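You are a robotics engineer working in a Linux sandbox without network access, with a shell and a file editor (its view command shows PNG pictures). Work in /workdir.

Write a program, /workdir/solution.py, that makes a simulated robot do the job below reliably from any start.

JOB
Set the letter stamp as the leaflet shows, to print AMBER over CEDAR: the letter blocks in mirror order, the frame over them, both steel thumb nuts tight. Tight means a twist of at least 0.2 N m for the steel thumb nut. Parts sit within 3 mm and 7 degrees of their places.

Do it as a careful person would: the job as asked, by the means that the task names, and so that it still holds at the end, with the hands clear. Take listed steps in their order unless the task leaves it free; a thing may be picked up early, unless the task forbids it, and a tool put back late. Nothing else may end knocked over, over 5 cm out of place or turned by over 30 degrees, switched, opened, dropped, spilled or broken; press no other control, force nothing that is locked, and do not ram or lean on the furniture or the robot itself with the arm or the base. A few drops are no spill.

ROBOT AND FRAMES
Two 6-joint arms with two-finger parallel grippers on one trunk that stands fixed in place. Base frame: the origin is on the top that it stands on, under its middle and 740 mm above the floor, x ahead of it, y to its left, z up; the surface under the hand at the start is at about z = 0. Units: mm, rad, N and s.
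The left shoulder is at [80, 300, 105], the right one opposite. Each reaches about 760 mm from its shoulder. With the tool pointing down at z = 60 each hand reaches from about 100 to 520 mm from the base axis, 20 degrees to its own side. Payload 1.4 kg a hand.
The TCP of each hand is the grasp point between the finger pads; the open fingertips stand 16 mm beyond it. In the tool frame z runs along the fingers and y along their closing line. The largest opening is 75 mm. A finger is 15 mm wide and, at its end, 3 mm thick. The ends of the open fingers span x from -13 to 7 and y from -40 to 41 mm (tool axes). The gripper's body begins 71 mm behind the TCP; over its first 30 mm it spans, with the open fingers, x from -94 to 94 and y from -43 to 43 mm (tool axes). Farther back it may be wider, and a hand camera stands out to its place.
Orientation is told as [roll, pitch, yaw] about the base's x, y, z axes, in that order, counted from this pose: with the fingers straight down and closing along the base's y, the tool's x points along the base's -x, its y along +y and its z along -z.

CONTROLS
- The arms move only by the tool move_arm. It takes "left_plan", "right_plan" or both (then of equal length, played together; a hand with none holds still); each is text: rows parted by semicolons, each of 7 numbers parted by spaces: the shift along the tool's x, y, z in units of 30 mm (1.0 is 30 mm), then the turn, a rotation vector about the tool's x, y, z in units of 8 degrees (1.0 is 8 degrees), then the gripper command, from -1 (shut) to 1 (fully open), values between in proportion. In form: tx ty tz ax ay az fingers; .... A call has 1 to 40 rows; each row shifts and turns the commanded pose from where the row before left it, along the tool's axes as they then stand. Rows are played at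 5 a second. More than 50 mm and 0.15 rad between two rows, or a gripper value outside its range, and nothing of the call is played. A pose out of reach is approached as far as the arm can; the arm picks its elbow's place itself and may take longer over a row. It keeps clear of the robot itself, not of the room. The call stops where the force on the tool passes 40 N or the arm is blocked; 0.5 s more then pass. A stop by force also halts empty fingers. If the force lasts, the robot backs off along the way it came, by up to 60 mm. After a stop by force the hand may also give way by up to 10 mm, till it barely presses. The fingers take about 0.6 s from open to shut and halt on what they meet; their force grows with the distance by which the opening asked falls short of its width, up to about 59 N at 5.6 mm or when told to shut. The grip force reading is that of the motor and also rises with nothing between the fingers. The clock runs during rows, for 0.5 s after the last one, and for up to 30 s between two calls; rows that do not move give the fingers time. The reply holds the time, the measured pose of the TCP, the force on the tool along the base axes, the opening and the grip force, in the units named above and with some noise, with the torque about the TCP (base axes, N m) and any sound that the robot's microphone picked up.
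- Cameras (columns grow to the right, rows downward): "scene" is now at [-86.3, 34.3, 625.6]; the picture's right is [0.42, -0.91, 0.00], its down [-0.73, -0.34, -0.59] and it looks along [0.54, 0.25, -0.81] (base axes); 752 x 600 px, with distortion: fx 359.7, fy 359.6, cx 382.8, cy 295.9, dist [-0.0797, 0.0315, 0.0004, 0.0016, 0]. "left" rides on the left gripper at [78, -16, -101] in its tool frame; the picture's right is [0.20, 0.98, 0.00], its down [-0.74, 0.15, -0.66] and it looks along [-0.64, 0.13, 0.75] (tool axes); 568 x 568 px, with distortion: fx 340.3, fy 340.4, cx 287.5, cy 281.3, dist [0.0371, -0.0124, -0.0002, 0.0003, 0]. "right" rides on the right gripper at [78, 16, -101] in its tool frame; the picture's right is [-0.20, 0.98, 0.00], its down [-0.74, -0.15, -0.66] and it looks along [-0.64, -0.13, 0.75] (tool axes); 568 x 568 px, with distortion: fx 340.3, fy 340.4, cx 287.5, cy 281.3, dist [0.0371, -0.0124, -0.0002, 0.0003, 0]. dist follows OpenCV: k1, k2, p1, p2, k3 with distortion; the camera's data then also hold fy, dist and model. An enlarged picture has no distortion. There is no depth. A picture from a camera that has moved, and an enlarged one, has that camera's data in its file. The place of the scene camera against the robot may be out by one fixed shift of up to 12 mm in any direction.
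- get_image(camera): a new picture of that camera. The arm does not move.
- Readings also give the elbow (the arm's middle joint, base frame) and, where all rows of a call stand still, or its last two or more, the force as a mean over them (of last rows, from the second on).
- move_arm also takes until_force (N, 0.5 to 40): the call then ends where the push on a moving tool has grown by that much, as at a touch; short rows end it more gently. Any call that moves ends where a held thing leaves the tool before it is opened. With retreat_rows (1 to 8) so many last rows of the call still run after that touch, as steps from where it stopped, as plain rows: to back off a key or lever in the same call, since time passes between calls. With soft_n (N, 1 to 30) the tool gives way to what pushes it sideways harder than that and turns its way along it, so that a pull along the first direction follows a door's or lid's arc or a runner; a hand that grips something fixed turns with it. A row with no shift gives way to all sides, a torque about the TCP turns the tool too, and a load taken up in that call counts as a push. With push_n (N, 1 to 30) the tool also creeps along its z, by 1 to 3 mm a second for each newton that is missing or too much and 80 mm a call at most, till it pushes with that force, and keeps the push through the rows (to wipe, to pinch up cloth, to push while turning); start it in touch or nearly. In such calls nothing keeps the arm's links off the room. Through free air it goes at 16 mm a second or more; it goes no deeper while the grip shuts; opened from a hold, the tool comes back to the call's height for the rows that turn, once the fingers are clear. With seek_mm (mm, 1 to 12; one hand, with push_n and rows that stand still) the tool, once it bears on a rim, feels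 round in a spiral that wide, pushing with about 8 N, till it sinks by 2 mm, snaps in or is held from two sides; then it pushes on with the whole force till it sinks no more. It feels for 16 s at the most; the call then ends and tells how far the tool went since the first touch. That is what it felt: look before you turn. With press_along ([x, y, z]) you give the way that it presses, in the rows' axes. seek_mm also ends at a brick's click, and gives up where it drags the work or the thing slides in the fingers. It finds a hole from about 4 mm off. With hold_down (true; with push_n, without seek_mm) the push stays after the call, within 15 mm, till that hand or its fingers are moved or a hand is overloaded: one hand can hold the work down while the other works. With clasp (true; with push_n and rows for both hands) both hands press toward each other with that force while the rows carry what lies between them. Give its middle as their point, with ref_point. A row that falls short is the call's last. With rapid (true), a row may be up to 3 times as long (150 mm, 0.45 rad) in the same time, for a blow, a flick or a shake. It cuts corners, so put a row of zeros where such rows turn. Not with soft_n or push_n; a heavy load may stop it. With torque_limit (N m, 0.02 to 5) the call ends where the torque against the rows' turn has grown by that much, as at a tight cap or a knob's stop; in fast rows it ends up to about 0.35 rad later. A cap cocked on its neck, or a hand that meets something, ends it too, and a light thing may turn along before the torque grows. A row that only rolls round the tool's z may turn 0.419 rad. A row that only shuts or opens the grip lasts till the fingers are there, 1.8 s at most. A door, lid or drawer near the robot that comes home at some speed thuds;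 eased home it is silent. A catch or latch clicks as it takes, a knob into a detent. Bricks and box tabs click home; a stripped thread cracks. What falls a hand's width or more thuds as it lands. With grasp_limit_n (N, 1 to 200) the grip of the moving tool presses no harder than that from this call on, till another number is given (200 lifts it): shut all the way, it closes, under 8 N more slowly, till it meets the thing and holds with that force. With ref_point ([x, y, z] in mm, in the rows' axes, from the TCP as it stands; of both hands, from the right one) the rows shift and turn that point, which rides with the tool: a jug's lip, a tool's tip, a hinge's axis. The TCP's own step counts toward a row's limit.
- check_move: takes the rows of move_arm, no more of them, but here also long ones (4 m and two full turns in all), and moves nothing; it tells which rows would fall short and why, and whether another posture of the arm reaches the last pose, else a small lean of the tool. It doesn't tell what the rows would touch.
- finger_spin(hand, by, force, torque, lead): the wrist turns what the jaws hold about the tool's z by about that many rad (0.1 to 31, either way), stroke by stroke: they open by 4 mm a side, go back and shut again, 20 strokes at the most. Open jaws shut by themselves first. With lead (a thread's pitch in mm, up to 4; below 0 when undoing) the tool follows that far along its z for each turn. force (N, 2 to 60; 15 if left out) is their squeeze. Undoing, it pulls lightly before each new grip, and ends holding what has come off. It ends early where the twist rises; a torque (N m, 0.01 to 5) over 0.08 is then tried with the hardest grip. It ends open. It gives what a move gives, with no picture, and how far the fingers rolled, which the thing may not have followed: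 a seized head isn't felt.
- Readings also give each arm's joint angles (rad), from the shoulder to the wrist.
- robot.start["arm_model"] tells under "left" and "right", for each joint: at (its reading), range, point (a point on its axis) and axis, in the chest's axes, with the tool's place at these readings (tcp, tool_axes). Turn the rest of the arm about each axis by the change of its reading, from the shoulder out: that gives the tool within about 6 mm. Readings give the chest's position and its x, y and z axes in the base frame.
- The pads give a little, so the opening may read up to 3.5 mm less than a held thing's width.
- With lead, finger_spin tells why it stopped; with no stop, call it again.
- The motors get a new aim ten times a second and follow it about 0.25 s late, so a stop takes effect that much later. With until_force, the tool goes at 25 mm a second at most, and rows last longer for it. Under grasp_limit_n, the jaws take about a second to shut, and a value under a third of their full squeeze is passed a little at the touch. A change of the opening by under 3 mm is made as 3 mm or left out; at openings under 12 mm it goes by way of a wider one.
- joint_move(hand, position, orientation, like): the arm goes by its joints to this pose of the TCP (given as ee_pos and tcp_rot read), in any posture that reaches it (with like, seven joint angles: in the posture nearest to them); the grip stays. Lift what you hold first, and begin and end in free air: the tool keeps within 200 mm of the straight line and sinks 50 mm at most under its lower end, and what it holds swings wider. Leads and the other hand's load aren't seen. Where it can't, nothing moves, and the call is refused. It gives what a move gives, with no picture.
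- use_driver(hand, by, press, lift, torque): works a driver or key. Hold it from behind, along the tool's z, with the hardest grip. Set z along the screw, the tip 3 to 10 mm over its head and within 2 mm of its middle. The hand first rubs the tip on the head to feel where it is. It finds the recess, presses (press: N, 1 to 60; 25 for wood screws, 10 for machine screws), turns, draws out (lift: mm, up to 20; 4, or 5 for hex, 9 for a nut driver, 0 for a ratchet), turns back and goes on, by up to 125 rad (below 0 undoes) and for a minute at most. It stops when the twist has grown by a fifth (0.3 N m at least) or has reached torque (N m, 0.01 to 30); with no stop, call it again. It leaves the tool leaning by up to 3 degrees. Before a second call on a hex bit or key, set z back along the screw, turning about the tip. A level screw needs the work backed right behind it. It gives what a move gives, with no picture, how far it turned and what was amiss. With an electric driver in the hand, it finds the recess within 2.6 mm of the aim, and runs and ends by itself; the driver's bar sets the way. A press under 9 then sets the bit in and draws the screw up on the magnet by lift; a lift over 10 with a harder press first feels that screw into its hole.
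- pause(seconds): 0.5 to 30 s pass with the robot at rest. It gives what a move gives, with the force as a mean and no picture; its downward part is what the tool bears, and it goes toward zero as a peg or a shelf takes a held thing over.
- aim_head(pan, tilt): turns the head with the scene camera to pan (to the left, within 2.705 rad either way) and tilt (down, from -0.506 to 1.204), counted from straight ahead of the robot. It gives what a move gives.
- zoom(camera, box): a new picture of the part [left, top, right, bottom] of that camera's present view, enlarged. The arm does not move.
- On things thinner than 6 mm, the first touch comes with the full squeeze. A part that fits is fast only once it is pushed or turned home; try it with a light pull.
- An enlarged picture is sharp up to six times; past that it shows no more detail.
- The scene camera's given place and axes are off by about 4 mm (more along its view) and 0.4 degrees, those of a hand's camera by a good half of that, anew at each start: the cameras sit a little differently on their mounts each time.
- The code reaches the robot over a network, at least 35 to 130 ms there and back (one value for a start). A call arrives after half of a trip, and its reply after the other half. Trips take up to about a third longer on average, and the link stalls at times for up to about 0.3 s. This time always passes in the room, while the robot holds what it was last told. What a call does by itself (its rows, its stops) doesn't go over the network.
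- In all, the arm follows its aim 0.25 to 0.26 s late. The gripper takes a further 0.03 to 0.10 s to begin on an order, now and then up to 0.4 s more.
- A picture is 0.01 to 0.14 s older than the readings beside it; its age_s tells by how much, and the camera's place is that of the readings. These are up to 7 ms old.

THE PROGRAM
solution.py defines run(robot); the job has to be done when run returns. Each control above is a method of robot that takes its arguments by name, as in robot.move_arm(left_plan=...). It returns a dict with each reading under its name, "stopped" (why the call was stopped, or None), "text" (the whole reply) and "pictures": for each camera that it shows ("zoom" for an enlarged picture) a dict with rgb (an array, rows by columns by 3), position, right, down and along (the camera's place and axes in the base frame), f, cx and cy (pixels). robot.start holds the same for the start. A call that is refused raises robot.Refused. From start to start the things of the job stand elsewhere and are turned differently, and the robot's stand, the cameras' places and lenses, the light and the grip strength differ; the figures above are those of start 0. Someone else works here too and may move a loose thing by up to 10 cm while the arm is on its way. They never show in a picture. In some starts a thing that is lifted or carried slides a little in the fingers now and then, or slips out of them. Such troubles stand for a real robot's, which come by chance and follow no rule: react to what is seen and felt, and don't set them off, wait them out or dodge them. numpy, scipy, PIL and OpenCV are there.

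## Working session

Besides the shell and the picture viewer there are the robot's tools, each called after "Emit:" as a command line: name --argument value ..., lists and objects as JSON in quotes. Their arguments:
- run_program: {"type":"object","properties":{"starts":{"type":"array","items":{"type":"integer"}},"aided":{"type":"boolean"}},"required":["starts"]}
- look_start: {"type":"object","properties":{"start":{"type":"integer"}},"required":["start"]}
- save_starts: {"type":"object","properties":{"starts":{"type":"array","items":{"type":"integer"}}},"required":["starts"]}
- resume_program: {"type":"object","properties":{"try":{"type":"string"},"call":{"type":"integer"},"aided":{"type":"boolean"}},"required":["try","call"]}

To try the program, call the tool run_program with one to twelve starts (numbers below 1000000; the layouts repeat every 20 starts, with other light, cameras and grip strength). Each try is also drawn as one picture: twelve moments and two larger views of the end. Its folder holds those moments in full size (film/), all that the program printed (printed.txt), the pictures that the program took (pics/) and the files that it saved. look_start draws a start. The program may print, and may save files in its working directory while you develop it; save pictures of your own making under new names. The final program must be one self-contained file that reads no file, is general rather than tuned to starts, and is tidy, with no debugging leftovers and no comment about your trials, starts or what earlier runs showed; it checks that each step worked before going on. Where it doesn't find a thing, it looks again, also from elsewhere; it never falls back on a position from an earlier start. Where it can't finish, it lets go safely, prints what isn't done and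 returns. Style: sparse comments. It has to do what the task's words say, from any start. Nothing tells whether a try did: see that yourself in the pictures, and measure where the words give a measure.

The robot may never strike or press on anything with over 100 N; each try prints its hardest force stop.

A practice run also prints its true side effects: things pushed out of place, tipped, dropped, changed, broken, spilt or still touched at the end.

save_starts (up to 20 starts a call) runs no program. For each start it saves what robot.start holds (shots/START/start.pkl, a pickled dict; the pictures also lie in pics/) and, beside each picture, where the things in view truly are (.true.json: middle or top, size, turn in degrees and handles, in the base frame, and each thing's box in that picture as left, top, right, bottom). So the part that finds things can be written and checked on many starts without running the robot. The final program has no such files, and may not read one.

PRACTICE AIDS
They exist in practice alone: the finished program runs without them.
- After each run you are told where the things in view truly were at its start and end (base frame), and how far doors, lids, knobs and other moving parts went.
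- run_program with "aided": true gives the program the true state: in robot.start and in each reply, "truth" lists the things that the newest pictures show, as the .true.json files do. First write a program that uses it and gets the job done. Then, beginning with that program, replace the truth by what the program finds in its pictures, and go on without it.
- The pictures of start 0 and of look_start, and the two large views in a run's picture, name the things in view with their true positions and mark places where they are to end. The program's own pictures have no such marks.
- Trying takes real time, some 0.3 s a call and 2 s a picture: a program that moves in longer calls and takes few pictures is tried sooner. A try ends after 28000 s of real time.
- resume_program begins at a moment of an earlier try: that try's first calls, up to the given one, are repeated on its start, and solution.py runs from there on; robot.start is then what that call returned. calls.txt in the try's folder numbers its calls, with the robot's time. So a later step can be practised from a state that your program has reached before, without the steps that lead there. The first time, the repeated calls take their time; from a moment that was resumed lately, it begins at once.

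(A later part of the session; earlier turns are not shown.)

```bash
cd /workdir && ls && wc -l src/*.py devlog.py && cat src/a_geom.py src/b_vision.py
```

```text
base0.py
build.sh
dev.py
dev.txt
devlog.py
dimfit.py
exp_arm.py
mont.py
pics
runs
shots
show.py
solution.py
src
src_old
start0
summ.py
t1.py
t2.py
t3.py
t4.py
t5.py
t6.py
t7.py
t8.py
t9.py
u1.py
u10.py
u11.py
u12.py
u13.py
u14.py
u15.py
u2.py
u3.py
u4.py
u5.py
u6.py
u7.py
u8.py
u9.py
  134 src/a_geom.py
  297 src/b_vision.py
   78 src/c_parts.py
  256 src/d_hand.py
  180 src/e_world.py
  219 src/f_job.py
   58 devlog.py
 1222 total
"""Sets a letter stamp to print AMBER over CEDAR: letter blocks, locking frame, two thumb nuts."""
import cmath
import itertools
import math

import cv2
import numpy as np
from scipy import ndimage
from scipy.spatial.transform import Rotation

rad, deg = math.radians, math.degrees
UP = np.array([0., 0., 1.])
TOOL_DOWN = np.diag([-1., 1., -1.])


# ---------------------------------------------------------------- poses

def pose(p=(0, 0, 0), R=None):
    T = np.eye(4)
    T[:3, 3] = p
    if R is not None:
        T[:3, :3] = R
    return T


def turn(v):
    return cv2.Rodrigues(np.asarray(v, float))[0]


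def turn_vector(R):
    return Rotation.from_matrix(R[:3, :3]).as_rotvec()


def flat(x, y, z, yaw):
    return pose((x, y, z), turn((0, 0, yaw)))


def hand_down(x, y, z, yaw):
    return pose((x, y, z), turn((0, 0, yaw)) @ TOOL_DOWN)


def inv(T):
    return pose(-T[:3, :3].T @ T[:3, 3], T[:3, :3].T)


def apply(T, P):
    return np.asarray(P, float) @ T[:3, :3].T + T[:3, 3]


def shifted(T, d):
    return pose(T[:3, 3] + d, T[:3, :3])


def nudged(T, d):
    """T shifted by d[:3] and turned about its own origin by d[3:], in the outer axes."""
    return pose(T[:3, 3] + d[:3], turn(d[3:]) @ T[:3, :3])


def gap(A, B):
    """The nudge that takes B to A."""
    return np.r_[A[:3, 3] - B[:3, 3], turn_vector(A[:3, :3] @ B[:3, :3].T)]


def yaw_of(T):
    return math.atan2(T[1, 0], T[0, 0])


def hand_yaw(T):
    return math.atan2(-T[0, 1], T[1, 1])


def tilt_of(T):
    return math.acos(min(1., max(-1., T[2, 2])))


def wrap(a, period=2 * math.pi):
    return (a + period / 2) % period - period / 2


def norm(v):
    return float(np.linalg.norm(v))


class Chain:
    """Kinematics of one arm."""

    def __init__(self, model, chest):
        self.used = [i for i, a in enumerate(model['axis']) if norm(a) > .5]
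        self.zero = np.array(model['at'])[self.used]
        self.range = np.array(model['range'])[self.used]
        self.point = apply(chest, np.array(model['point'])[self.used])
        self.axis = np.array(model['axis'])[self.used] @ chest[:3, :3].T
        self.axis /= np.linalg.norm(self.axis, axis=1, keepdims=True)
        axes = Rotation.from_matrix(np.array(model['tool_axes']).T).as_matrix()
        self.tool = chest @ pose(model['tcp'], axes)
        self.across = np.cross(self.axis[5], self.axis[4])
        self.wrist = apply(inv(self.tool), self.point[5] + self.axis[5] * ((self.point[4] - self.point[5]) @ self.axis[5]))

    def forward(self, q):
        """The tool's pose and its Jacobian."""
        T, points, axes = np.eye(4), [], []
        for angle, p, a in zip(q - self.zero, self.point, self.axis):
            points.append(apply(T, p))
            axes.append(T[:3, :3] @ a)
            R = turn(a * angle)
            T = T @ pose(p - R @ p, R)
        T = T @ self.tool
        axes = np.array(axes)
        return T, np.vstack([np.cross(axes, T[:3, 3] - np.array(points)).T, axes.T])

    def solve(self, T):
        """Joint angles for a pose, elbow up, and how far the tightest joint is from its limit (below 0: too far)."""
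        pitch_axis, yaw_axis, roll_axis = self.axis[[1, 4, 5]]
        ahead = np.array([pitch_axis[1], -pitch_axis[0], 0])
        wrist = apply(T, self.wrist) - self.point[0]
        bearing = wrap(math.atan2(wrist[1], wrist[0]) - math.atan2(ahead[1], ahead[0]))
        R = turn(-bearing * UP) @ T[:3, :3] @ self.tool[:3, :3].T
        yaw = math.asin(np.clip(pitch_axis @ roll_axis, -1, 1)) - math.asin(np.clip(pitch_axis @ R @ roll_axis, -1, 1))
        yawed = turn(yaw_axis * yaw)

        def planar(v):
            return complex(v @ ahead, -v[2])

        pitch = cmath.phase(planar(R @ roll_axis) / planar(yawed @ roll_axis))
        roll = (turn(pitch_axis * pitch) @ yawed).T @ R @ yaw_axis
        roll = math.atan2(roll @ self.across, roll @ yaw_axis)
        upper, fore = planar(self.point[2] - self.point[1]), planar(self.point[3] - self.point[2])
        reach = (complex(math.hypot(wrist[0], wrist[1]), -wrist[2]) - planar(self.point[1] - self.point[0])
                 - planar(apply(self.tool, self.wrist) - self.point[3]) * cmath.exp(1j * pitch))
        bend = (abs(reach) ** 2 - abs(upper) ** 2 - abs(fore) ** 2) / (2 * abs(upper) * abs(fore))
        elbow = math.acos(np.clip(bend, -1, 1)) - cmath.phase(fore / upper)
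        shoulder = cmath.phase(reach / (upper + fore * cmath.exp(1j * elbow)))
        q = self.zero + (bearing * self.axis[0, 2], shoulder, elbow, pitch - shoulder - elbow, yaw, roll)
        return q, float(min(np.minimum(q - self.range[:, 0], self.range[:, 1] - q).min(), 3 * (.97 - abs(bend))))


# ---------------------------------------------------------------- pictures and edge fitting

class View:
    """One picture with its camera."""

    def __init__(self, pic):
        axes = np.array([pic['right'], pic['down'], pic['along']], float).T
        self.T = self.given = pose(pic['position'], Rotation.from_matrix(axes).as_matrix())
        self.f = np.array([pic['f'], pic.get('fy', pic['f'])])
        self.c = np.array([pic['cx'], pic['cy']])
        self.dist = np.array(pic['dist'], float) if pic.get('dist') is not None else np.zeros(5)
        self.rgb = cv2.GaussianBlur(np.asarray(pic['rgb'], np.float32)[..., :3], (0, 0), .7)
        self.tone = np.log(self.rgb + 25)
        self.h, self.w = self.rgb.shape[:2]
        self.free = np.ones((self.h, self.w), np.uint8)
        self.maps, self.lens = {}, 'wide'

    def colour(self, name):
        """A map from -1 to 1 of how much each pixel looks like brass, wood or red paint."""
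        if name not in self.maps:
            tone = np.log(self.rgb + 8)
            a, b = tone[..., 0] - tone[..., 1] - .05, tone[..., 1] - tone[..., 2] - .09
            margins = {'brass': (b - .45, .6 * b - a), 'red': (a - .3, a - b - .25),
                       'wood': (a - .17, b - .1, a - .55 * b, 2.2 * b - a)}[name]
            self.maps[name] = np.clip(np.min(margins, 0) / .06, -1, 1)
        return self.maps[name]

    def local(self, P):
        return (np.asarray(P, float) - self.T[:3, 3]) @ self.T[:3, :3]

    def pixels(self, C):
        z = np.maximum(C[..., 2], 1.)
        x, y = np.clip(C[..., 0] / z, -1.8, 1.8), np.clip(C[..., 1] / z, -1.8, 1.8)
        k1, k2, p1, p2, _ = self.dist
        r2 = x * x + y * y
        s = 1 + (k1 + k2 * np.minimum(r2, 2.)) * np.minimum(r2, 2.)
        return np.stack([x * s + 2 * p1 * x * y + p2 * (r2 + 2 * x * x),
                         y * s + p1 * (r2 + 2 * y * y) + 2 * p2 * x * y], -1) * self.f + self.c

    def project(self, P):
        return self.pixels(self.local(P))

    def on_level(self, uv, z):
        """Where the rays through pixels meet the level z."""
        K = np.array([[self.f[0], 0, self.c[0]], [0, self.f[1], self.c[1]], [0, 0, 1]])
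        xy = cv2.undistortPoints(np.asarray(uv, float).reshape(-1, 1, 2), K, self.dist)[:, 0]
        d = np.c_[xy, np.ones(len(xy))] @ self.T[:3, :3].T
        return self.T[:3, 3] + d * ((z - self.T[2, 3]) / np.minimum(d[:, 2], -1e-3))[:, None]

    def sample(self, image, uv):
        uv = np.asarray(uv, np.float32)
        grid = uv.reshape(-1, 2)
        n = len(grid)
        grid = np.resize(grid, (n // 512 + 1, 512, 2))
        out = cv2.remap(image, grid, None, cv2.INTER_LINEAR, borderMode=cv2.BORDER_REPLICATE)
        return out.reshape((-1,) + image.shape[2:])[:n].reshape(uv.shape[:-1] + image.shape[2:])

    def shows(self, uv, margin=2):
        u, v = np.rint(uv[..., 0]).astype(int), np.rint(uv[..., 1]).astype(int)
        inside = (u >= margin) & (u < self.w - margin) & (v >= margin) & (v < self.h - margin)
        return inside & (self.free[np.clip(v, 0, self.h - 1), np.clip(u, 0, self.w - 1)] > 0)

    def cover(self, P, grow=2):
        """Leaves out the part of the picture that the hull of the points P fills."""
        hull = cv2.convexHull(np.rint(self.project(P)).astype(np.int32))
        cv2.fillConvexPoly(self.free, hull, 0)
        cv2.polylines(self.free, [hull], True, 0, max(1, int(2 * grow)))


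def box_corners(lo, hi):
    return np.array([[x, y, z] for x in (lo[0], hi[0]) for y in (lo[1], hi[1]) for z in (lo[2], hi[2])], float)


def loop(points):
    return [(points[i - 1], points[i]) for i in range(len(points))]


def rectangle(x, y, half_x, half_y, z):
    return loop([(x - half_x, y - half_y, z), (x + half_x, y - half_y, z),
                 (x + half_x, y + half_y, z), (x - half_x, y + half_y, z)])


def circle(x, y, r, z, n=16):
    r *= 1 / math.cos(math.pi / n)
    return loop([(x + r * math.cos(a), y + r * math.sin(a), z) for a in np.arange(n) * 2 * math.pi / n])


def uprights(half_x, half_y, z0, z1):
    return [((x, y, z0), (x, y, z1)) for x in (-half_x, half_x) for y in (-half_y, half_y)]


def grid(xs, ys, z, sign):
    return [(x, y, z, sign) for x in xs for y in ys]


class Shape:
    """A part as straight edges, upright cylinders (x, y, r, z0, z1), boxes that hide things, and spots
    (x, y, z, sign) that do or don't have the colour of what it stands on."""

    def __init__(self, edges=(), boxes=(), posts=(), spots=(), frames=None):
        self.edges = np.array(edges, float).reshape(-1, 2, 3)
        self.boxes = np.array(boxes, float).reshape(-1, 2, 3)
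        self.posts = np.array(posts, float).reshape(-1, 5)
        self.spots = np.array(spots, float).reshape(-1, 4)
        self.frames = np.array([np.eye(4)] * len(self.boxes) if frames is None else frames).reshape(-1, 4, 4)

    @staticmethod
    def joined(members):
        edges, boxes, posts, spots, frames = [], [], [], [], []
        for shape, T in members:
            edges += list(apply(T, shape.edges))
            boxes += list(shape.boxes)
            frames += list(shape.frames @ inv(T))
            spots += [(*apply(T, s[:3]), s[3]) for s in shape.spots]
            for x, y, r, z0, z1 in shape.posts:
                a, b = apply(T, [(x, y, z0), (x, y, z1)])
                if b[2] - a[2] > .9 * (z1 - z0):
                    posts.append((a[0], a[1], r, a[2], b[2]))
        return Shape(edges, boxes, posts, spots, frames)

    def hides(self, P, eye):
        """Which of the points P are hidden from the eye."""
        both = np.vstack([P, eye]) @ self.frames[:, :3, :3].transpose(0, 2, 1) + self.frames[:, None, :3, 3]
        P, d = both[:, :-1], both[:, -1:] - both[:, :-1]
        d = np.where(np.abs(d) < 1e-9, 1e-9, d)
        a, b = (self.boxes[:, :1] + .05 - P) / d, (self.boxes[:, 1:] - .05 - P) / d
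        near, far = np.minimum(a, b).max(2), np.maximum(a, b).min(2)
        return ((far > np.maximum(near, 0)) & (near < 1)).any(0)

    def outline(self, eye):
        edges = [self.edges]
        for x, y, r, z0, z1 in self.posts:
            toward = math.atan2(eye[1] - y, eye[0] - x)
            spread = math.acos(min(1., r / max(r, math.hypot(eye[0] - x, eye[1] - y))))
            arc = [(x + r * math.cos(a), y + r * math.sin(a)) for a in toward + np.linspace(-spread, spread, 9)]
            edges.append([((*p, z0), (*p, z1)) for p in (arc[0], arc[-1])])
            edges.append([((*a, z0), (*b, z0)) for a, b in zip(arc, arc[1:])])
        return np.concatenate(edges)

    def visible(self, P, view, T, others):
        W, eye = apply(T, P), view.T[:3, 3]
        keep = view.shows(view.project(W), 4) & (view.local(W)[:, 2] > 20)
        keep[keep] = ~self.hides(P[keep], apply(inv(T), eye))
        if others is not None:
            keep[keep] = ~others.hides(W[keep], eye)
        return keep

    def marks(self, view, T, others=None, spacing=12):
        """Short visible pieces of the edges: their middles and half-lengths, in the part's axes."""
        edges = self.outline(apply(inv(T), view.T[:3, 3]))
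        ends = view.project(apply(T, edges))
        length = np.linalg.norm(ends[:, 1] - ends[:, 0], axis=1)
        count = np.clip(np.rint(length / spacing), 1, 60).astype(int) * (length > 3)
        which = np.repeat(np.arange(len(edges)), count)
        step = (edges[which, 1] - edges[which, 0]) / count[which, None]
        rank = np.arange(len(which)) - np.repeat(np.cumsum(count) - count, count)
        P = edges[which, 0] + step * (rank + .5)[:, None]
        keep = self.visible(P, view, T, others)
        return P[keep], step[keep] * .4

    def seen_spots(self, view, T, others=None):
        spots = self.spots[self.visible(self.spots[:, :3], view, T, others)]
        return view.project(apply(T, spots[:, :3])), spots[:, 3]

    def match(self, view, T, colour, others=None):
        """The share of the spots that have the colour expected."""
        uv, sign = self.seen_spots(view, T, others)
        return float((sign * view.sample(view.colour(colour), uv)).mean() + 1) / 2 if len(uv) else 0.


def edge_profiles(view, W, half, reach):
    """Edge strength across each piece, and how its place across changes with a shift of the piece."""
    uv = view.project(W)
    along = view.project(W + half) - uv
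    across = along[:, ::-1] * [1, -1] / np.maximum(np.linalg.norm(along, axis=1, keepdims=True), 1e-6)
    step = .5 if reach <= 8 else 1.
    offsets = np.arange(-reach - step, reach + step + .01, step)
    grid = (uv[:, None, None] + across[:, None, None] * offsets[None, :, None, None]
            + along[:, None, None] * np.linspace(-1, 1, 5)[None, None, :, None])
    line = view.sample(view.tone, grid).mean(2)
    strength = np.linalg.norm(line[:, 2:] - line[:, :-2], axis=2) / (2 * step)
    strength *= view.shows(grid[:, 1:-1, 2])
    slope = np.stack([((view.project(W + e) - uv) * across).sum(1) for e in np.eye(3) * .1], 1) * 10
    return offsets[1:-1], strength, slope


def edge_peaks(offsets, strength):
    """The few strongest edges on each profile: places and weights."""
    a, b, c = strength[:, :-2], strength[:, 1:-1], strength[:, 2:]
    height = np.where((b > a) & (b >= c) & (a > 0) & (c > 0), b, 0)
    place = offsets[1:-1] + (offsets[1] - offsets[0]) * .5 * (a - c) / np.minimum(a - 2 * b + c, -1e-9)
    best = np.argsort(-height, axis=1)[:, :6]
    height, place = np.take_along_axis(height, best, 1), np.take_along_axis(place, best, 1)
    weight = height ** 2 / (height ** 2 + .03 ** 2) * np.sqrt(height / (height[:, :1] + 1e-9))
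    return np.where(height > 0, place, 0), weight


class Fit:
    def __init__(self, T, support, count, information):
        self.T, self.support, self.count, self.information = T, support, count, information


def doubt(spread, T=np.eye(4)):
    """The covariance of a nudge, from its spread along and about the axes of T (mm and rad)."""
    axes = np.kron(np.eye(2), T[:3, :3])
    return axes @ np.diag(np.square(spread)) @ axes.T


def fit_edges(shape, T, views, covariance, reach, others=None, prior=None, spacing=12):
    """Moves a part from the pose T till its edges lie on those in the pictures, searching reach mm wide."""
    prior = T if prior is None else prior
    stiffness = np.linalg.inv(covariance)
    support, count, H = 0., 0, np.zeros((6, 6))
    for width in (reach, reach * .55, reach * .3, reach * .15, 0):
        rows, places, weights, widths = [], [], [], []
        for view in views:
            P, half = shape.marks(view, T, others, spacing)
            if len(P) < 3:
                continue
            W = apply(T, P)
            pixels = max(3., min(60., width * view.f[0] / np.median(view.local(W)[:, 2])))
            offsets, strength, slope = edge_profiles(view, W, half @ T[:3, :3].T, math.ceil(pixels) + 1)
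            place, weight = edge_peaks(offsets, strength)
            rows.append(np.c_[slope, np.cross(W - T[:3, 3], slope)])
            places.append(place)
            weights.append(weight)
            widths.append(np.full(len(P), pixels))
        if not rows:
            return Fit(T, 0., 0, H)
        J, place, weight, widths = (np.concatenate(a) for a in (rows, places, weights, widths))
        start, d = gap(T, prior), np.zeros(6)
        for scale in (.55, .5, .45, .4, .35, .3, .3, .3):
            sigma = widths * scale
            miss = place - (J @ d)[:, None]
            vote = weight * np.exp(-.5 * (miss / sigma[:, None]) ** 2)
            total = vote.sum(1)
            trust = total / (total + .15) / sigma ** 2 / 4
            H = (J * trust[:, None]).T @ J
            pull = J.T @ (trust * (vote * miss).sum(1) / (total + 1e-9))
            d += np.linalg.solve(H + stiffness, pull - stiffness @ (start + d))
        T = nudged(T, d)
        support, count = float(np.minimum(vote.max(1) * 2, 1).mean()), len(J)
    return Fit(T, support, count, H)


def edge_maps(view, slack):
    """For eight directions: how much of an edge lies within some pixels, above the local average."""
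    if slack not in view.maps:
        tone = cv2.GaussianBlur(view.tone, (0, 0), .8)
        gx, gy = (cv2.Sobel(tone, cv2.CV_32F, *o, scale=1 / 8) for o in ((1, 0), (0, 1)))
        xx, xy, yy = (gx * gx).sum(2), (gx * gy).sum(2), (gy * gy).sum(2)
        clear = cv2.erode(view.free, np.ones((3, 3), np.uint8))
        disc = cv2.getStructuringElement(cv2.MORPH_ELLIPSE, (2 * slack + 1,) * 2)
        view.maps[slack] = []
        for a in np.arange(8) * math.pi / 8:
            c, s = math.cos(a), math.sin(a)
            power = xx * c * c + 2 * xy * c * s + yy * s * s
            edge = power / (power + .025 ** 2) * (power / (xx + yy + 1e-12)) ** 4 * clear
            edge = cv2.blur(cv2.dilate(edge, disc), (slack + 1, slack + 1))
            view.maps[slack].append((edge - .7 * cv2.blur(edge, (41, 41))) * view.free)
    return view.maps[slack]


def search_edges(shape, T, view, span, yaws=(0,), lifts=(0,), others=None, colour=None, slack=3, keep=4):
    """The likeliest poses of a part within span mm of T with their scores, best first."""
    maps, found = list(edge_maps(view, slack)), []
    if colour:
        maps.append(cv2.blur(view.colour(colour), (5, 5)) * view.free)
    n = max(2, int(min(220, span * view.f[0] / max(50., view.local(T[:3, 3])[2]))))
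    maps = [cv2.copyMakeBorder(m, n, n, n, n, cv2.BORDER_CONSTANT, value=0) for m in maps]
    for yaw in yaws:
        for lift in lifts:
            U = nudged(T, np.array([0, 0, lift, 0, 0, yaw]))
            P, half = shape.marks(view, U, others, 9)
            if len(P) < 8:
                continue
            uv = view.project(apply(U, P))
            along = view.project(apply(U, P + half)) - uv
            kind = np.rint(np.arctan2(along[:, 0], -along[:, 1]) / (math.pi / 8)).astype(int) % 8
            terms = [(maps[k], p, 1 / len(P)) for p, k in zip(uv, kind)]
            if colour:
                spots, signs = shape.seen_spots(view, U, others)
                terms += [(maps[8], p, .4 * sign / len(signs)) for p, sign in zip(spots, signs)]
            score = np.zeros((2 * n + 1, 2 * n + 1), np.float32)
            for image, p, weight in terms:
                u, v = np.rint(p).astype(int)
                score = cv2.scaleAdd(image[v:v + 2 * n + 1, u:u + 2 * n + 1], weight, score)
            middle, eye = uv.mean(0), view.T[:3, 3]
            for _ in range(2):
                _, best, _, (u, v) = cv2.minMaxLoc(score)
                cv2.circle(score, (u, v), 4 * slack, -1e3, -1)
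                a, b = (np.r_[(m - view.c) / view.f, 1] for m in (middle, middle + (u - n, v - n)))
                R = turn(view.T[:3, :3] @ np.cross(a, b) / norm(a) / norm(b))
                found.append((best, pose(eye + R @ (U[:3, 3] - eye), R @ U[:3, :3])))
    return sorted(found, key=lambda f: -f[0])[:keep]
```

```bash
cd /workdir && cat src/c_parts.py src/d_hand.py
```

```text
# ---------------------------------------------------------------- the parts (origins: middle of the underside)

ROWS = (('AMBER', 17.03), ('CEDAR', -17.03))
PITCH, RIM, POCKET_DEPTH, STUD_X, STUD_TOP = 15.63, 21., 8., 64., 40.
TRAY_FLOOR = 6.
LETTER_TOP, GLYPH_TOP = 23., 26.4
FRAME_TOP, FRAME_HALF = 5.5, (78.05, 29.65)
NUT_RADIUS, NUT_BOSS, NUT_TOP = 12.2, 4., 15.2
TIP = 14.8


def letter_shape():
    profile = [(-10, 0), (10, 0), (10, 8), (7.5, 8), (7.5, LETTER_TOP), (-7.5, LETTER_TOP), (-7.5, 8), (-10, 8)]
    edges = [((-6.5, y, z), (6.5, y, z)) for y, z in profile]
    for x in (-6.5, 6.5):
        edges += loop([(x, y, z) for y, z in profile])
    boxes = [((-6.5, -10, 0), (6.5, 10, 8)), ((-6.5, -7.5, 0), (6.5, 7.5, LETTER_TOP)),
             ((-5, -6.3, 0), (5, 6.3, GLYPH_TOP))]
    return Shape(edges, boxes, spots=grid((-6.5, 6.5), (0,), 12, -1) + grid((0,), (-10, 10), 4, -1)
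                 + grid((0,), (0,), GLYPH_TOP, -1))


def holder_shape():
    edges = rectangle(0, 0, 82, 36, RIM) + rectangle(0, 0, 82, 36, 5) + uprights(82, 36, 5, RIM)
    for _, y in ROWS:
        for i in range(5):
            edges += rectangle((i - 2) * PITCH, y, 7, 10.5, RIM)
    for x in (-STUD_X, STUD_X):
        edges += circle(x, 0, 3, STUD_TOP, 8)
    spots = (grid(np.linspace(-77, 77, 10), (-32, 32), RIM, 1) + grid((-77, -47, 47, 77), (-18, 0, 18), RIM, 1)
             + grid(np.linspace(-77, 77, 6), (-43, 43), RIM, -1) + grid((-89, 89), np.linspace(-30, 30, 6), RIM, -1))
    shape = Shape(edges, [((-82, -36, 5), (82, 36, RIM))], [(x, 0, 3, RIM, STUD_TOP) for x in (-STUD_X, STUD_X)], spots)
    return shape


def frame_shape():
    (x, y), z = FRAME_HALF, FRAME_TOP
    edges = rectangle(0, 0, x, y, z) + rectangle(0, 0, x, y, 0)
    for s in (-1, 1):
        edges += rectangle(0, s * 17.05, 38.7, 8.2, z) + circle(s * STUD_X, 0, 3.3, z, 10)
    boxes = [((-x, -y, 0), (-38.7, y, z)), ((38.7, -y, 0), (x, y, z)), ((-x, -8.85, 0), (x, 8.85, z)),
             ((-x, -y, 0), (x, -25.25, z)), ((-x, 25.25, 0), (x, y, z))]
    spots = grid((-72, -48, 48, 72), (-22, 22), z, -1) + grid((-45, -15, 15, 45), (0,), z, -1)
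    return Shape(edges, boxes, spots=spots)


def nut_shape():
    edges = circle(0, 0, NUT_RADIUS, NUT_TOP, 16) + circle(0, 0, 3, NUT_TOP, 8)
    boxes = [((-a, -b, NUT_BOSS), (a, b, NUT_TOP)) for a, b in ((8.4, 8.4), (11, 4.5), (4.5, 11))]
    return Shape(edges, boxes, [(0, 0, NUT_RADIUS, NUT_BOSS, NUT_TOP)], grid((-6, 6), (-6, 6), NUT_TOP, -1))


def tray_shape():
    x, y = 159.7, 88.75
    spots = (grid(np.linspace(-150, 150, 15), (-80, -33, 14, 80), TRAY_FLOOR, 1)
             + grid(np.linspace(-150, 150, 11), (-y - 12, y + 12), 10, -1)
             + grid((-x - 12, x + 12), np.linspace(-80, 80, 7), 10, -1))
    return Shape(rectangle(0, 0, x, y, 10.2) + rectangle(0, 0, x, y, .7), [((-x, -y, .7), (x, y, 5.9))], spots=spots)


def finger_shape(opening):
    """The outlines of the open fingers as their own camera sees them."""
    back = np.array([(7.3, 2.2, TIP - 1), (7.9, 6.8, -14), (8.85, 16.6, -40)])
    pad = np.array([(7, 0, TIP), (-5.7, 0, TIP), (-34.2, 0, -25)])
    lines = [(line + (0, opening / 2, 0)) * (1, s, 1) for line in (back, pad) for s in (-1, 1)]
    return Shape([edge for line in lines for edge in zip(line, line[1:])])


def finger_hulls(opening):
    sections = [[(x, y + opening / 2, z) for x in xs for y in (0, thick)] for xs, thick, z in
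                (((-5.7, 7.3), 2.5, TIP), ((-26.5, 7.9), 6.8, -14), ((-56, 11), 25, -55))]
    hulls = [np.array(a + b) * (1, s, 1) for a, b in zip(sections, sections[1:]) for s in (-1, 1)]
    return hulls + [box_corners((-70, -62, -95), (18, 62, -56))]


LETTER, HOLDER, FRAME, NUT, TRAY = letter_shape(), holder_shape(), frame_shape(), nut_shape(), tray_shape()


# ---------------------------------------------------------------- what is believed, the cameras and the hands

class Trouble(Exception):
    """A step didn't work."""


class Belief:
    """One Kalman filter over the errors of arms and cameras and the places of tray and holder."""

    def __init__(self):
        self.x, self.P = np.zeros(0), np.zeros((0, 0))

    def add(self, spread):
        block = slice(len(self.x), len(self.x) + len(spread))
        self.x = np.r_[self.x, np.zeros(len(spread))]
        self.P = np.pad(self.P, (0, len(spread)))
        self.loosen(block, spread)
        return block

    def loosen(self, block, spread, keep=1.):
        self.x[block] *= keep
        self.P[block] *= keep
        self.P[:, block] *= keep
        self.P[block, block] += np.diag(np.square(spread))

    def learn(self, C, S, moved, information):
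        """Takes in a fit that moved a pose whose error is C x, with the covariance S before the fit."""
        gain = self.P @ C.T @ np.linalg.inv(S)
        self.x += gain @ moved
        self.P -= gain @ (S - np.linalg.inv(np.linalg.inv(S) + information)) @ gain.T


class Head:
    """The scene camera."""

    def __init__(self, robot, belief):
        self.robot, self.belief = robot, belief
        self.block = belief.add([8, 8, 8] + [rad(.5)] * 3)
        self.wide = None

    @property
    def T(self):
        return nudged(self.wide.given, self.belief.x[self.block])

    def basis(self):
        return np.eye(6)

    def place(self, view):
        view.T = nudged(view.given, self.belief.x[self.block])
        return view

    def aim(self, pan, tilt):
        self.robot.aim_head(pan=pan, tilt=tilt)
        self.robot.pause(seconds=.5)
        self.belief.loosen(self.block, [1, 1, 1] + [rad(.1)] * 3)
        return self.picture()

    def picture(self):
        self.wide = View(self.robot.get_image(camera='scene')['pictures']['scene'])
        return self.place(self.wide)

    def zoom(self, points, margin):
        """An enlarged picture of some points and margin mm around them."""
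        wide = self.place(self.wide)
        uv = wide.project(points)
        middle = (uv.min(0) + uv.max(0)) / 2
        half = np.ptp(uv, axis=0) / 2 + margin * wide.f / wide.local(points)[:, 2].mean()
        half = np.array([1.25, 1.]) * min(280., max(half[0] / 1.25, half[1], 40.))
        middle = np.clip(middle, half, (wide.w, wide.h) - half)
        box = [int(v) for v in (*(middle - half), *(middle + half))]
        return self.place(View(self.robot.zoom(camera='scene', box=box)['pictures']['zoom']))


class Hand:
    """One arm with its gripper and camera. Poses called M are as the arm reads them, those called T are true."""

    PLAY = np.array([1., 1., .8, rad(.3), rad(.3), rad(.3)])

    def __init__(self, robot, belief, side):
        start = robot.start
        self.robot, self.belief, self.side = robot, belief, side
        self.chain = Chain(start['arm_model'][side], pose(start['chest position'], np.array(start['chest axes']).T))
        self.block = belief.add(np.r_[[rad(2.2)] * 6, [rad(.7)] * 4, [1.] * 3, self.PLAY])
        self.play = slice(self.block.stop - 6, self.block.stop)
        self.note(start)
        self.aim, self.opening = self.M, 75.
        self.lenses = {'wide': inv(self.M) @ View(start['pictures'][side]).given}
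        self.mount = np.eye(4)

    def note(self, reply):
        self.reply = reply
        turned = Rotation.from_euler('xyz', reply[self.side + '_tcp_rot']).as_matrix()
        self.M = pose(reply[self.side + '_ee_pos'], turned @ TOOL_DOWN)
        self.width = reply[self.side + '_width']

    def basis(self, M=None):
        """How the true pose depends on joint offsets, sag under the hand's weight, the arm's foot and play."""
        M = self.M if M is None else M
        J = self.chain.forward(self.chain.solve(M)[0])[1]
        lever = J[2] + np.cross(J[3:].T, M[:3, :3] @ (-25, 0, -120))[:, 2]
        return np.c_[J, J[:, 1:5] * lever[1:5] / (300, 300, 100, 100), np.eye(6)[:, :3], np.eye(6)]

    def true(self, M):
        return nudged(M, self.basis(M) @ self.belief.x[self.block])

    @property
    def T(self):
        return self.true(self.M)

    def command(self, T):
        """The pose to ask for so that the hand truly gets to T."""
        M = T
        for _ in range(2):
            M = nudged(M, gap(T, self.true(M)))
        return M

    # pictures

    def place(self, view):
        view.T = self.T @ self.mount @ self.lenses[view.lens]
        return view

    def picture(self, lens='wide'):
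        if lens == 'wide':
            view = View(self.robot.get_image(camera=self.side)['pictures'][self.side])
        else:
            view = View(self.robot.zoom(camera=self.side, box=CLOSE_UP)['pictures']['zoom'])
        view.lens = lens
        self.M = view.given @ inv(self.lenses.setdefault(lens, inv(self.M) @ view.given))
        view.T = self.mount @ self.lenses[lens]
        for hull in finger_hulls(self.width):
            view.cover(hull, .55 * view.f[0] / 140)
        return self.place(view)

    def find_fingers(self):
        """Sets the camera's place on the gripper by where it sees the open fingers."""
        view = View(self.robot.get_image(camera=self.side)['pictures'][self.side])
        view.T = self.lenses['wide']
        shape, covariance = finger_shape(self.width), doubt([2.5] * 3 + [rad(.2)] * 3)
        guesses = [pose(U[:3, 3]) for _, U in search_edges(shape, np.eye(4), view, 9, keep=2)] + [np.eye(4)]
        fit = max((fit_edges(shape, U, [view], covariance, 5, prior=np.eye(4), spacing=7) for U in guesses),
                  key=lambda f: f.support)
        if fit.support > .75:
            self.mount = inv(fit.T)
        return fit.support > .75

    # moves

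    def run(self, poses, openings=None, rest=0, **options):
        """Plays one row for each pose. Returns why it stopped early, if it did."""
        poses = list(poses) or [self.aim]
        openings = [self.opening] * len(poses) if openings is None else list(openings)
        steps = list(zip(poses, openings)) + [(poses[-1], openings[-1])] * rest
        before, stopped = self.M, None
        for first in range(0, len(steps), 40):
            rows = []
            for M, self.opening in steps[first:first + 40]:
                step, self.aim = inv(self.aim) @ M, M
                rows.append((*step[:3, 3] / 30, *turn_vector(step) / rad(8), self.opening / 37.5 - 1))
            plan = ';'.join(' '.join('%.5f' % v for v in row) for row in rows)
            self.note(self.robot.move_arm(**{self.side + '_plan': plan}, **options))
            stopped = self.reply['stopped'] or ('out of reach' if 'out of reach' in self.reply['text'] else None)
            if stopped or options:
                self.aim = self.M
            if stopped:
                break
        self.moved(before)
        return stopped

    def moved(self, before):
        d = gap(self.M, before)
        keep = math.exp(-(norm(d[:3]) + 100 * norm(d[3:]) + 8) / 150)
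        self.belief.loosen(self.play, self.PLAY * math.sqrt(1 - keep ** 2), keep)

    def line(self, M, step=12., start=None, least=1):
        """Poses along the straight way to M."""
        start = self.aim if start is None else start
        d = gap(M, start)
        n = max(least, math.ceil(max(norm(d[:3]) / step, norm(d[3:]) / min(.12, step / 100))))
        return [nudged(start, d * (i + 1) / n) for i in range(n)]

    def reachable(self, M):
        """M, leant outward as far as the arm needs."""
        axis = np.cross(np.r_[M[:2, 3] - self.chain.point[0, :2], 0], UP)
        for lean in np.radians(np.arange(0, 62, 2.)):
            leant = nudged(M, np.r_[0, 0, 0, axis / norm(axis) * lean])
            if self.chain.solve(leant)[1] > .015:
                return leant
        return M

    def polar(self, M):
        """A pose as bearing, distance and height from the arm's foot, then lean and roll from that bearing."""
        d = M[:2, 3] - self.chain.point[0, :2]
        bearing = math.atan2(d[1], d[0])
        R = turn(-bearing * UP) @ M[:3, :3]
        lean = np.cross(-UP, R[:, 2])
        lean *= math.atan2(norm(lean), -R[2, 2]) / max(norm(lean), 1e-9)
        return np.array([bearing, norm(d), M[2, 3], lean[0], lean[1], hand_yaw(turn(-lean) @ R)])

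    def unpolar(self, bearing, distance, z, lean_x, lean_y, roll):
        local = pose((distance, 0, z), turn((lean_x, lean_y, 0)) @ turn(roll * UP) @ TOOL_DOWN)
        return flat(*self.chain.point[0, :2], 0, bearing) @ local

    def way(self, M, height):
        """Poses up to a height, round the arm's foot and down to M."""
        a, b = self.polar(self.aim), self.polar(M)
        top = (0, 0, 1, 0, 0, 0)
        corners = [a, a + np.multiply(top, max(0, height - a[2])), b + np.multiply(top, max(0, height - b[2])), b]
        poses = [self.aim]
        for (p, q), step in zip(zip(corners, corners[1:]), (14, 28, 18)):
            n = math.ceil(norm((q - p) * (p[1], 1, 1, 250, 250, 220)) / step * 1.3)
            for t in np.arange(1, n + 1) / max(n, 1):
                eased = t - .3 * math.sin(2 * math.pi * t) / (2 * math.pi)
                poses += self.line(self.reachable(self.unpolar(*(p + (q - p) * eased))), 40, poses[-1])
        return poses[1:]

    def wind_up(self, M, start, rise):
        """Poses that come down on M with the slack of the gears always taken up the same way."""
        above = shifted(M, rise * UP)
        q = self.chain.solve(above)[0]
        wound = nudged(above, self.chain.forward(q)[1] @ np.radians(WIND_UP))
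        return (self.line(wound, 10, start, 2) + [wound] + self.line(above, 10, wound, 3) + [above]
                + self.line(M, 6, above))

    def come_to(self, M, rise, height=None):
        """Comes down on M from rise mm above it; with a height, from afar and at that height."""
        poses = self.line(shifted(self.aim, rise * UP), 10) if height is None else self.way(shifted(M, rise * UP), height)
        self.check(self.run(poses + self.wind_up(M, (poses or [self.aim])[-1], rise), rest=2))

    def slide(self, d, step=6., rest=0):
        self.check(self.run(self.line(shifted(self.aim, d), step), rest=rest))

    def check(self, stopped):
        if stopped:
            raise Trouble('the %s hand stopped: %s' % (self.side, stopped))

    def set_opening(self, opening, step=75.):
        start = self.width if self.opening < self.width else self.opening
        n = max(1, math.ceil(abs(opening - start) / step))
        openings = np.linspace(start, opening, n + 1)[1:]
        self.run([self.aim] * n, openings, rest=1)

    def grip(self, width):
        """Shuts the fingers gently on something of about that width; tells whether they hold it."""
        openings = list(np.arange(self.opening - 3.1, width - 7, -3.1)) + [0.]
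        self.run([self.aim] * len(openings), openings, rest=1)
        return self.holds(width)

    def holds(self, width):
        return width - 4.2 < self.width < width + 1.2


CLOSE_UP = [137, 80, 437, 380]
WIND_UP = (1., 0, 0, 0, 2.1, 2.5)
```

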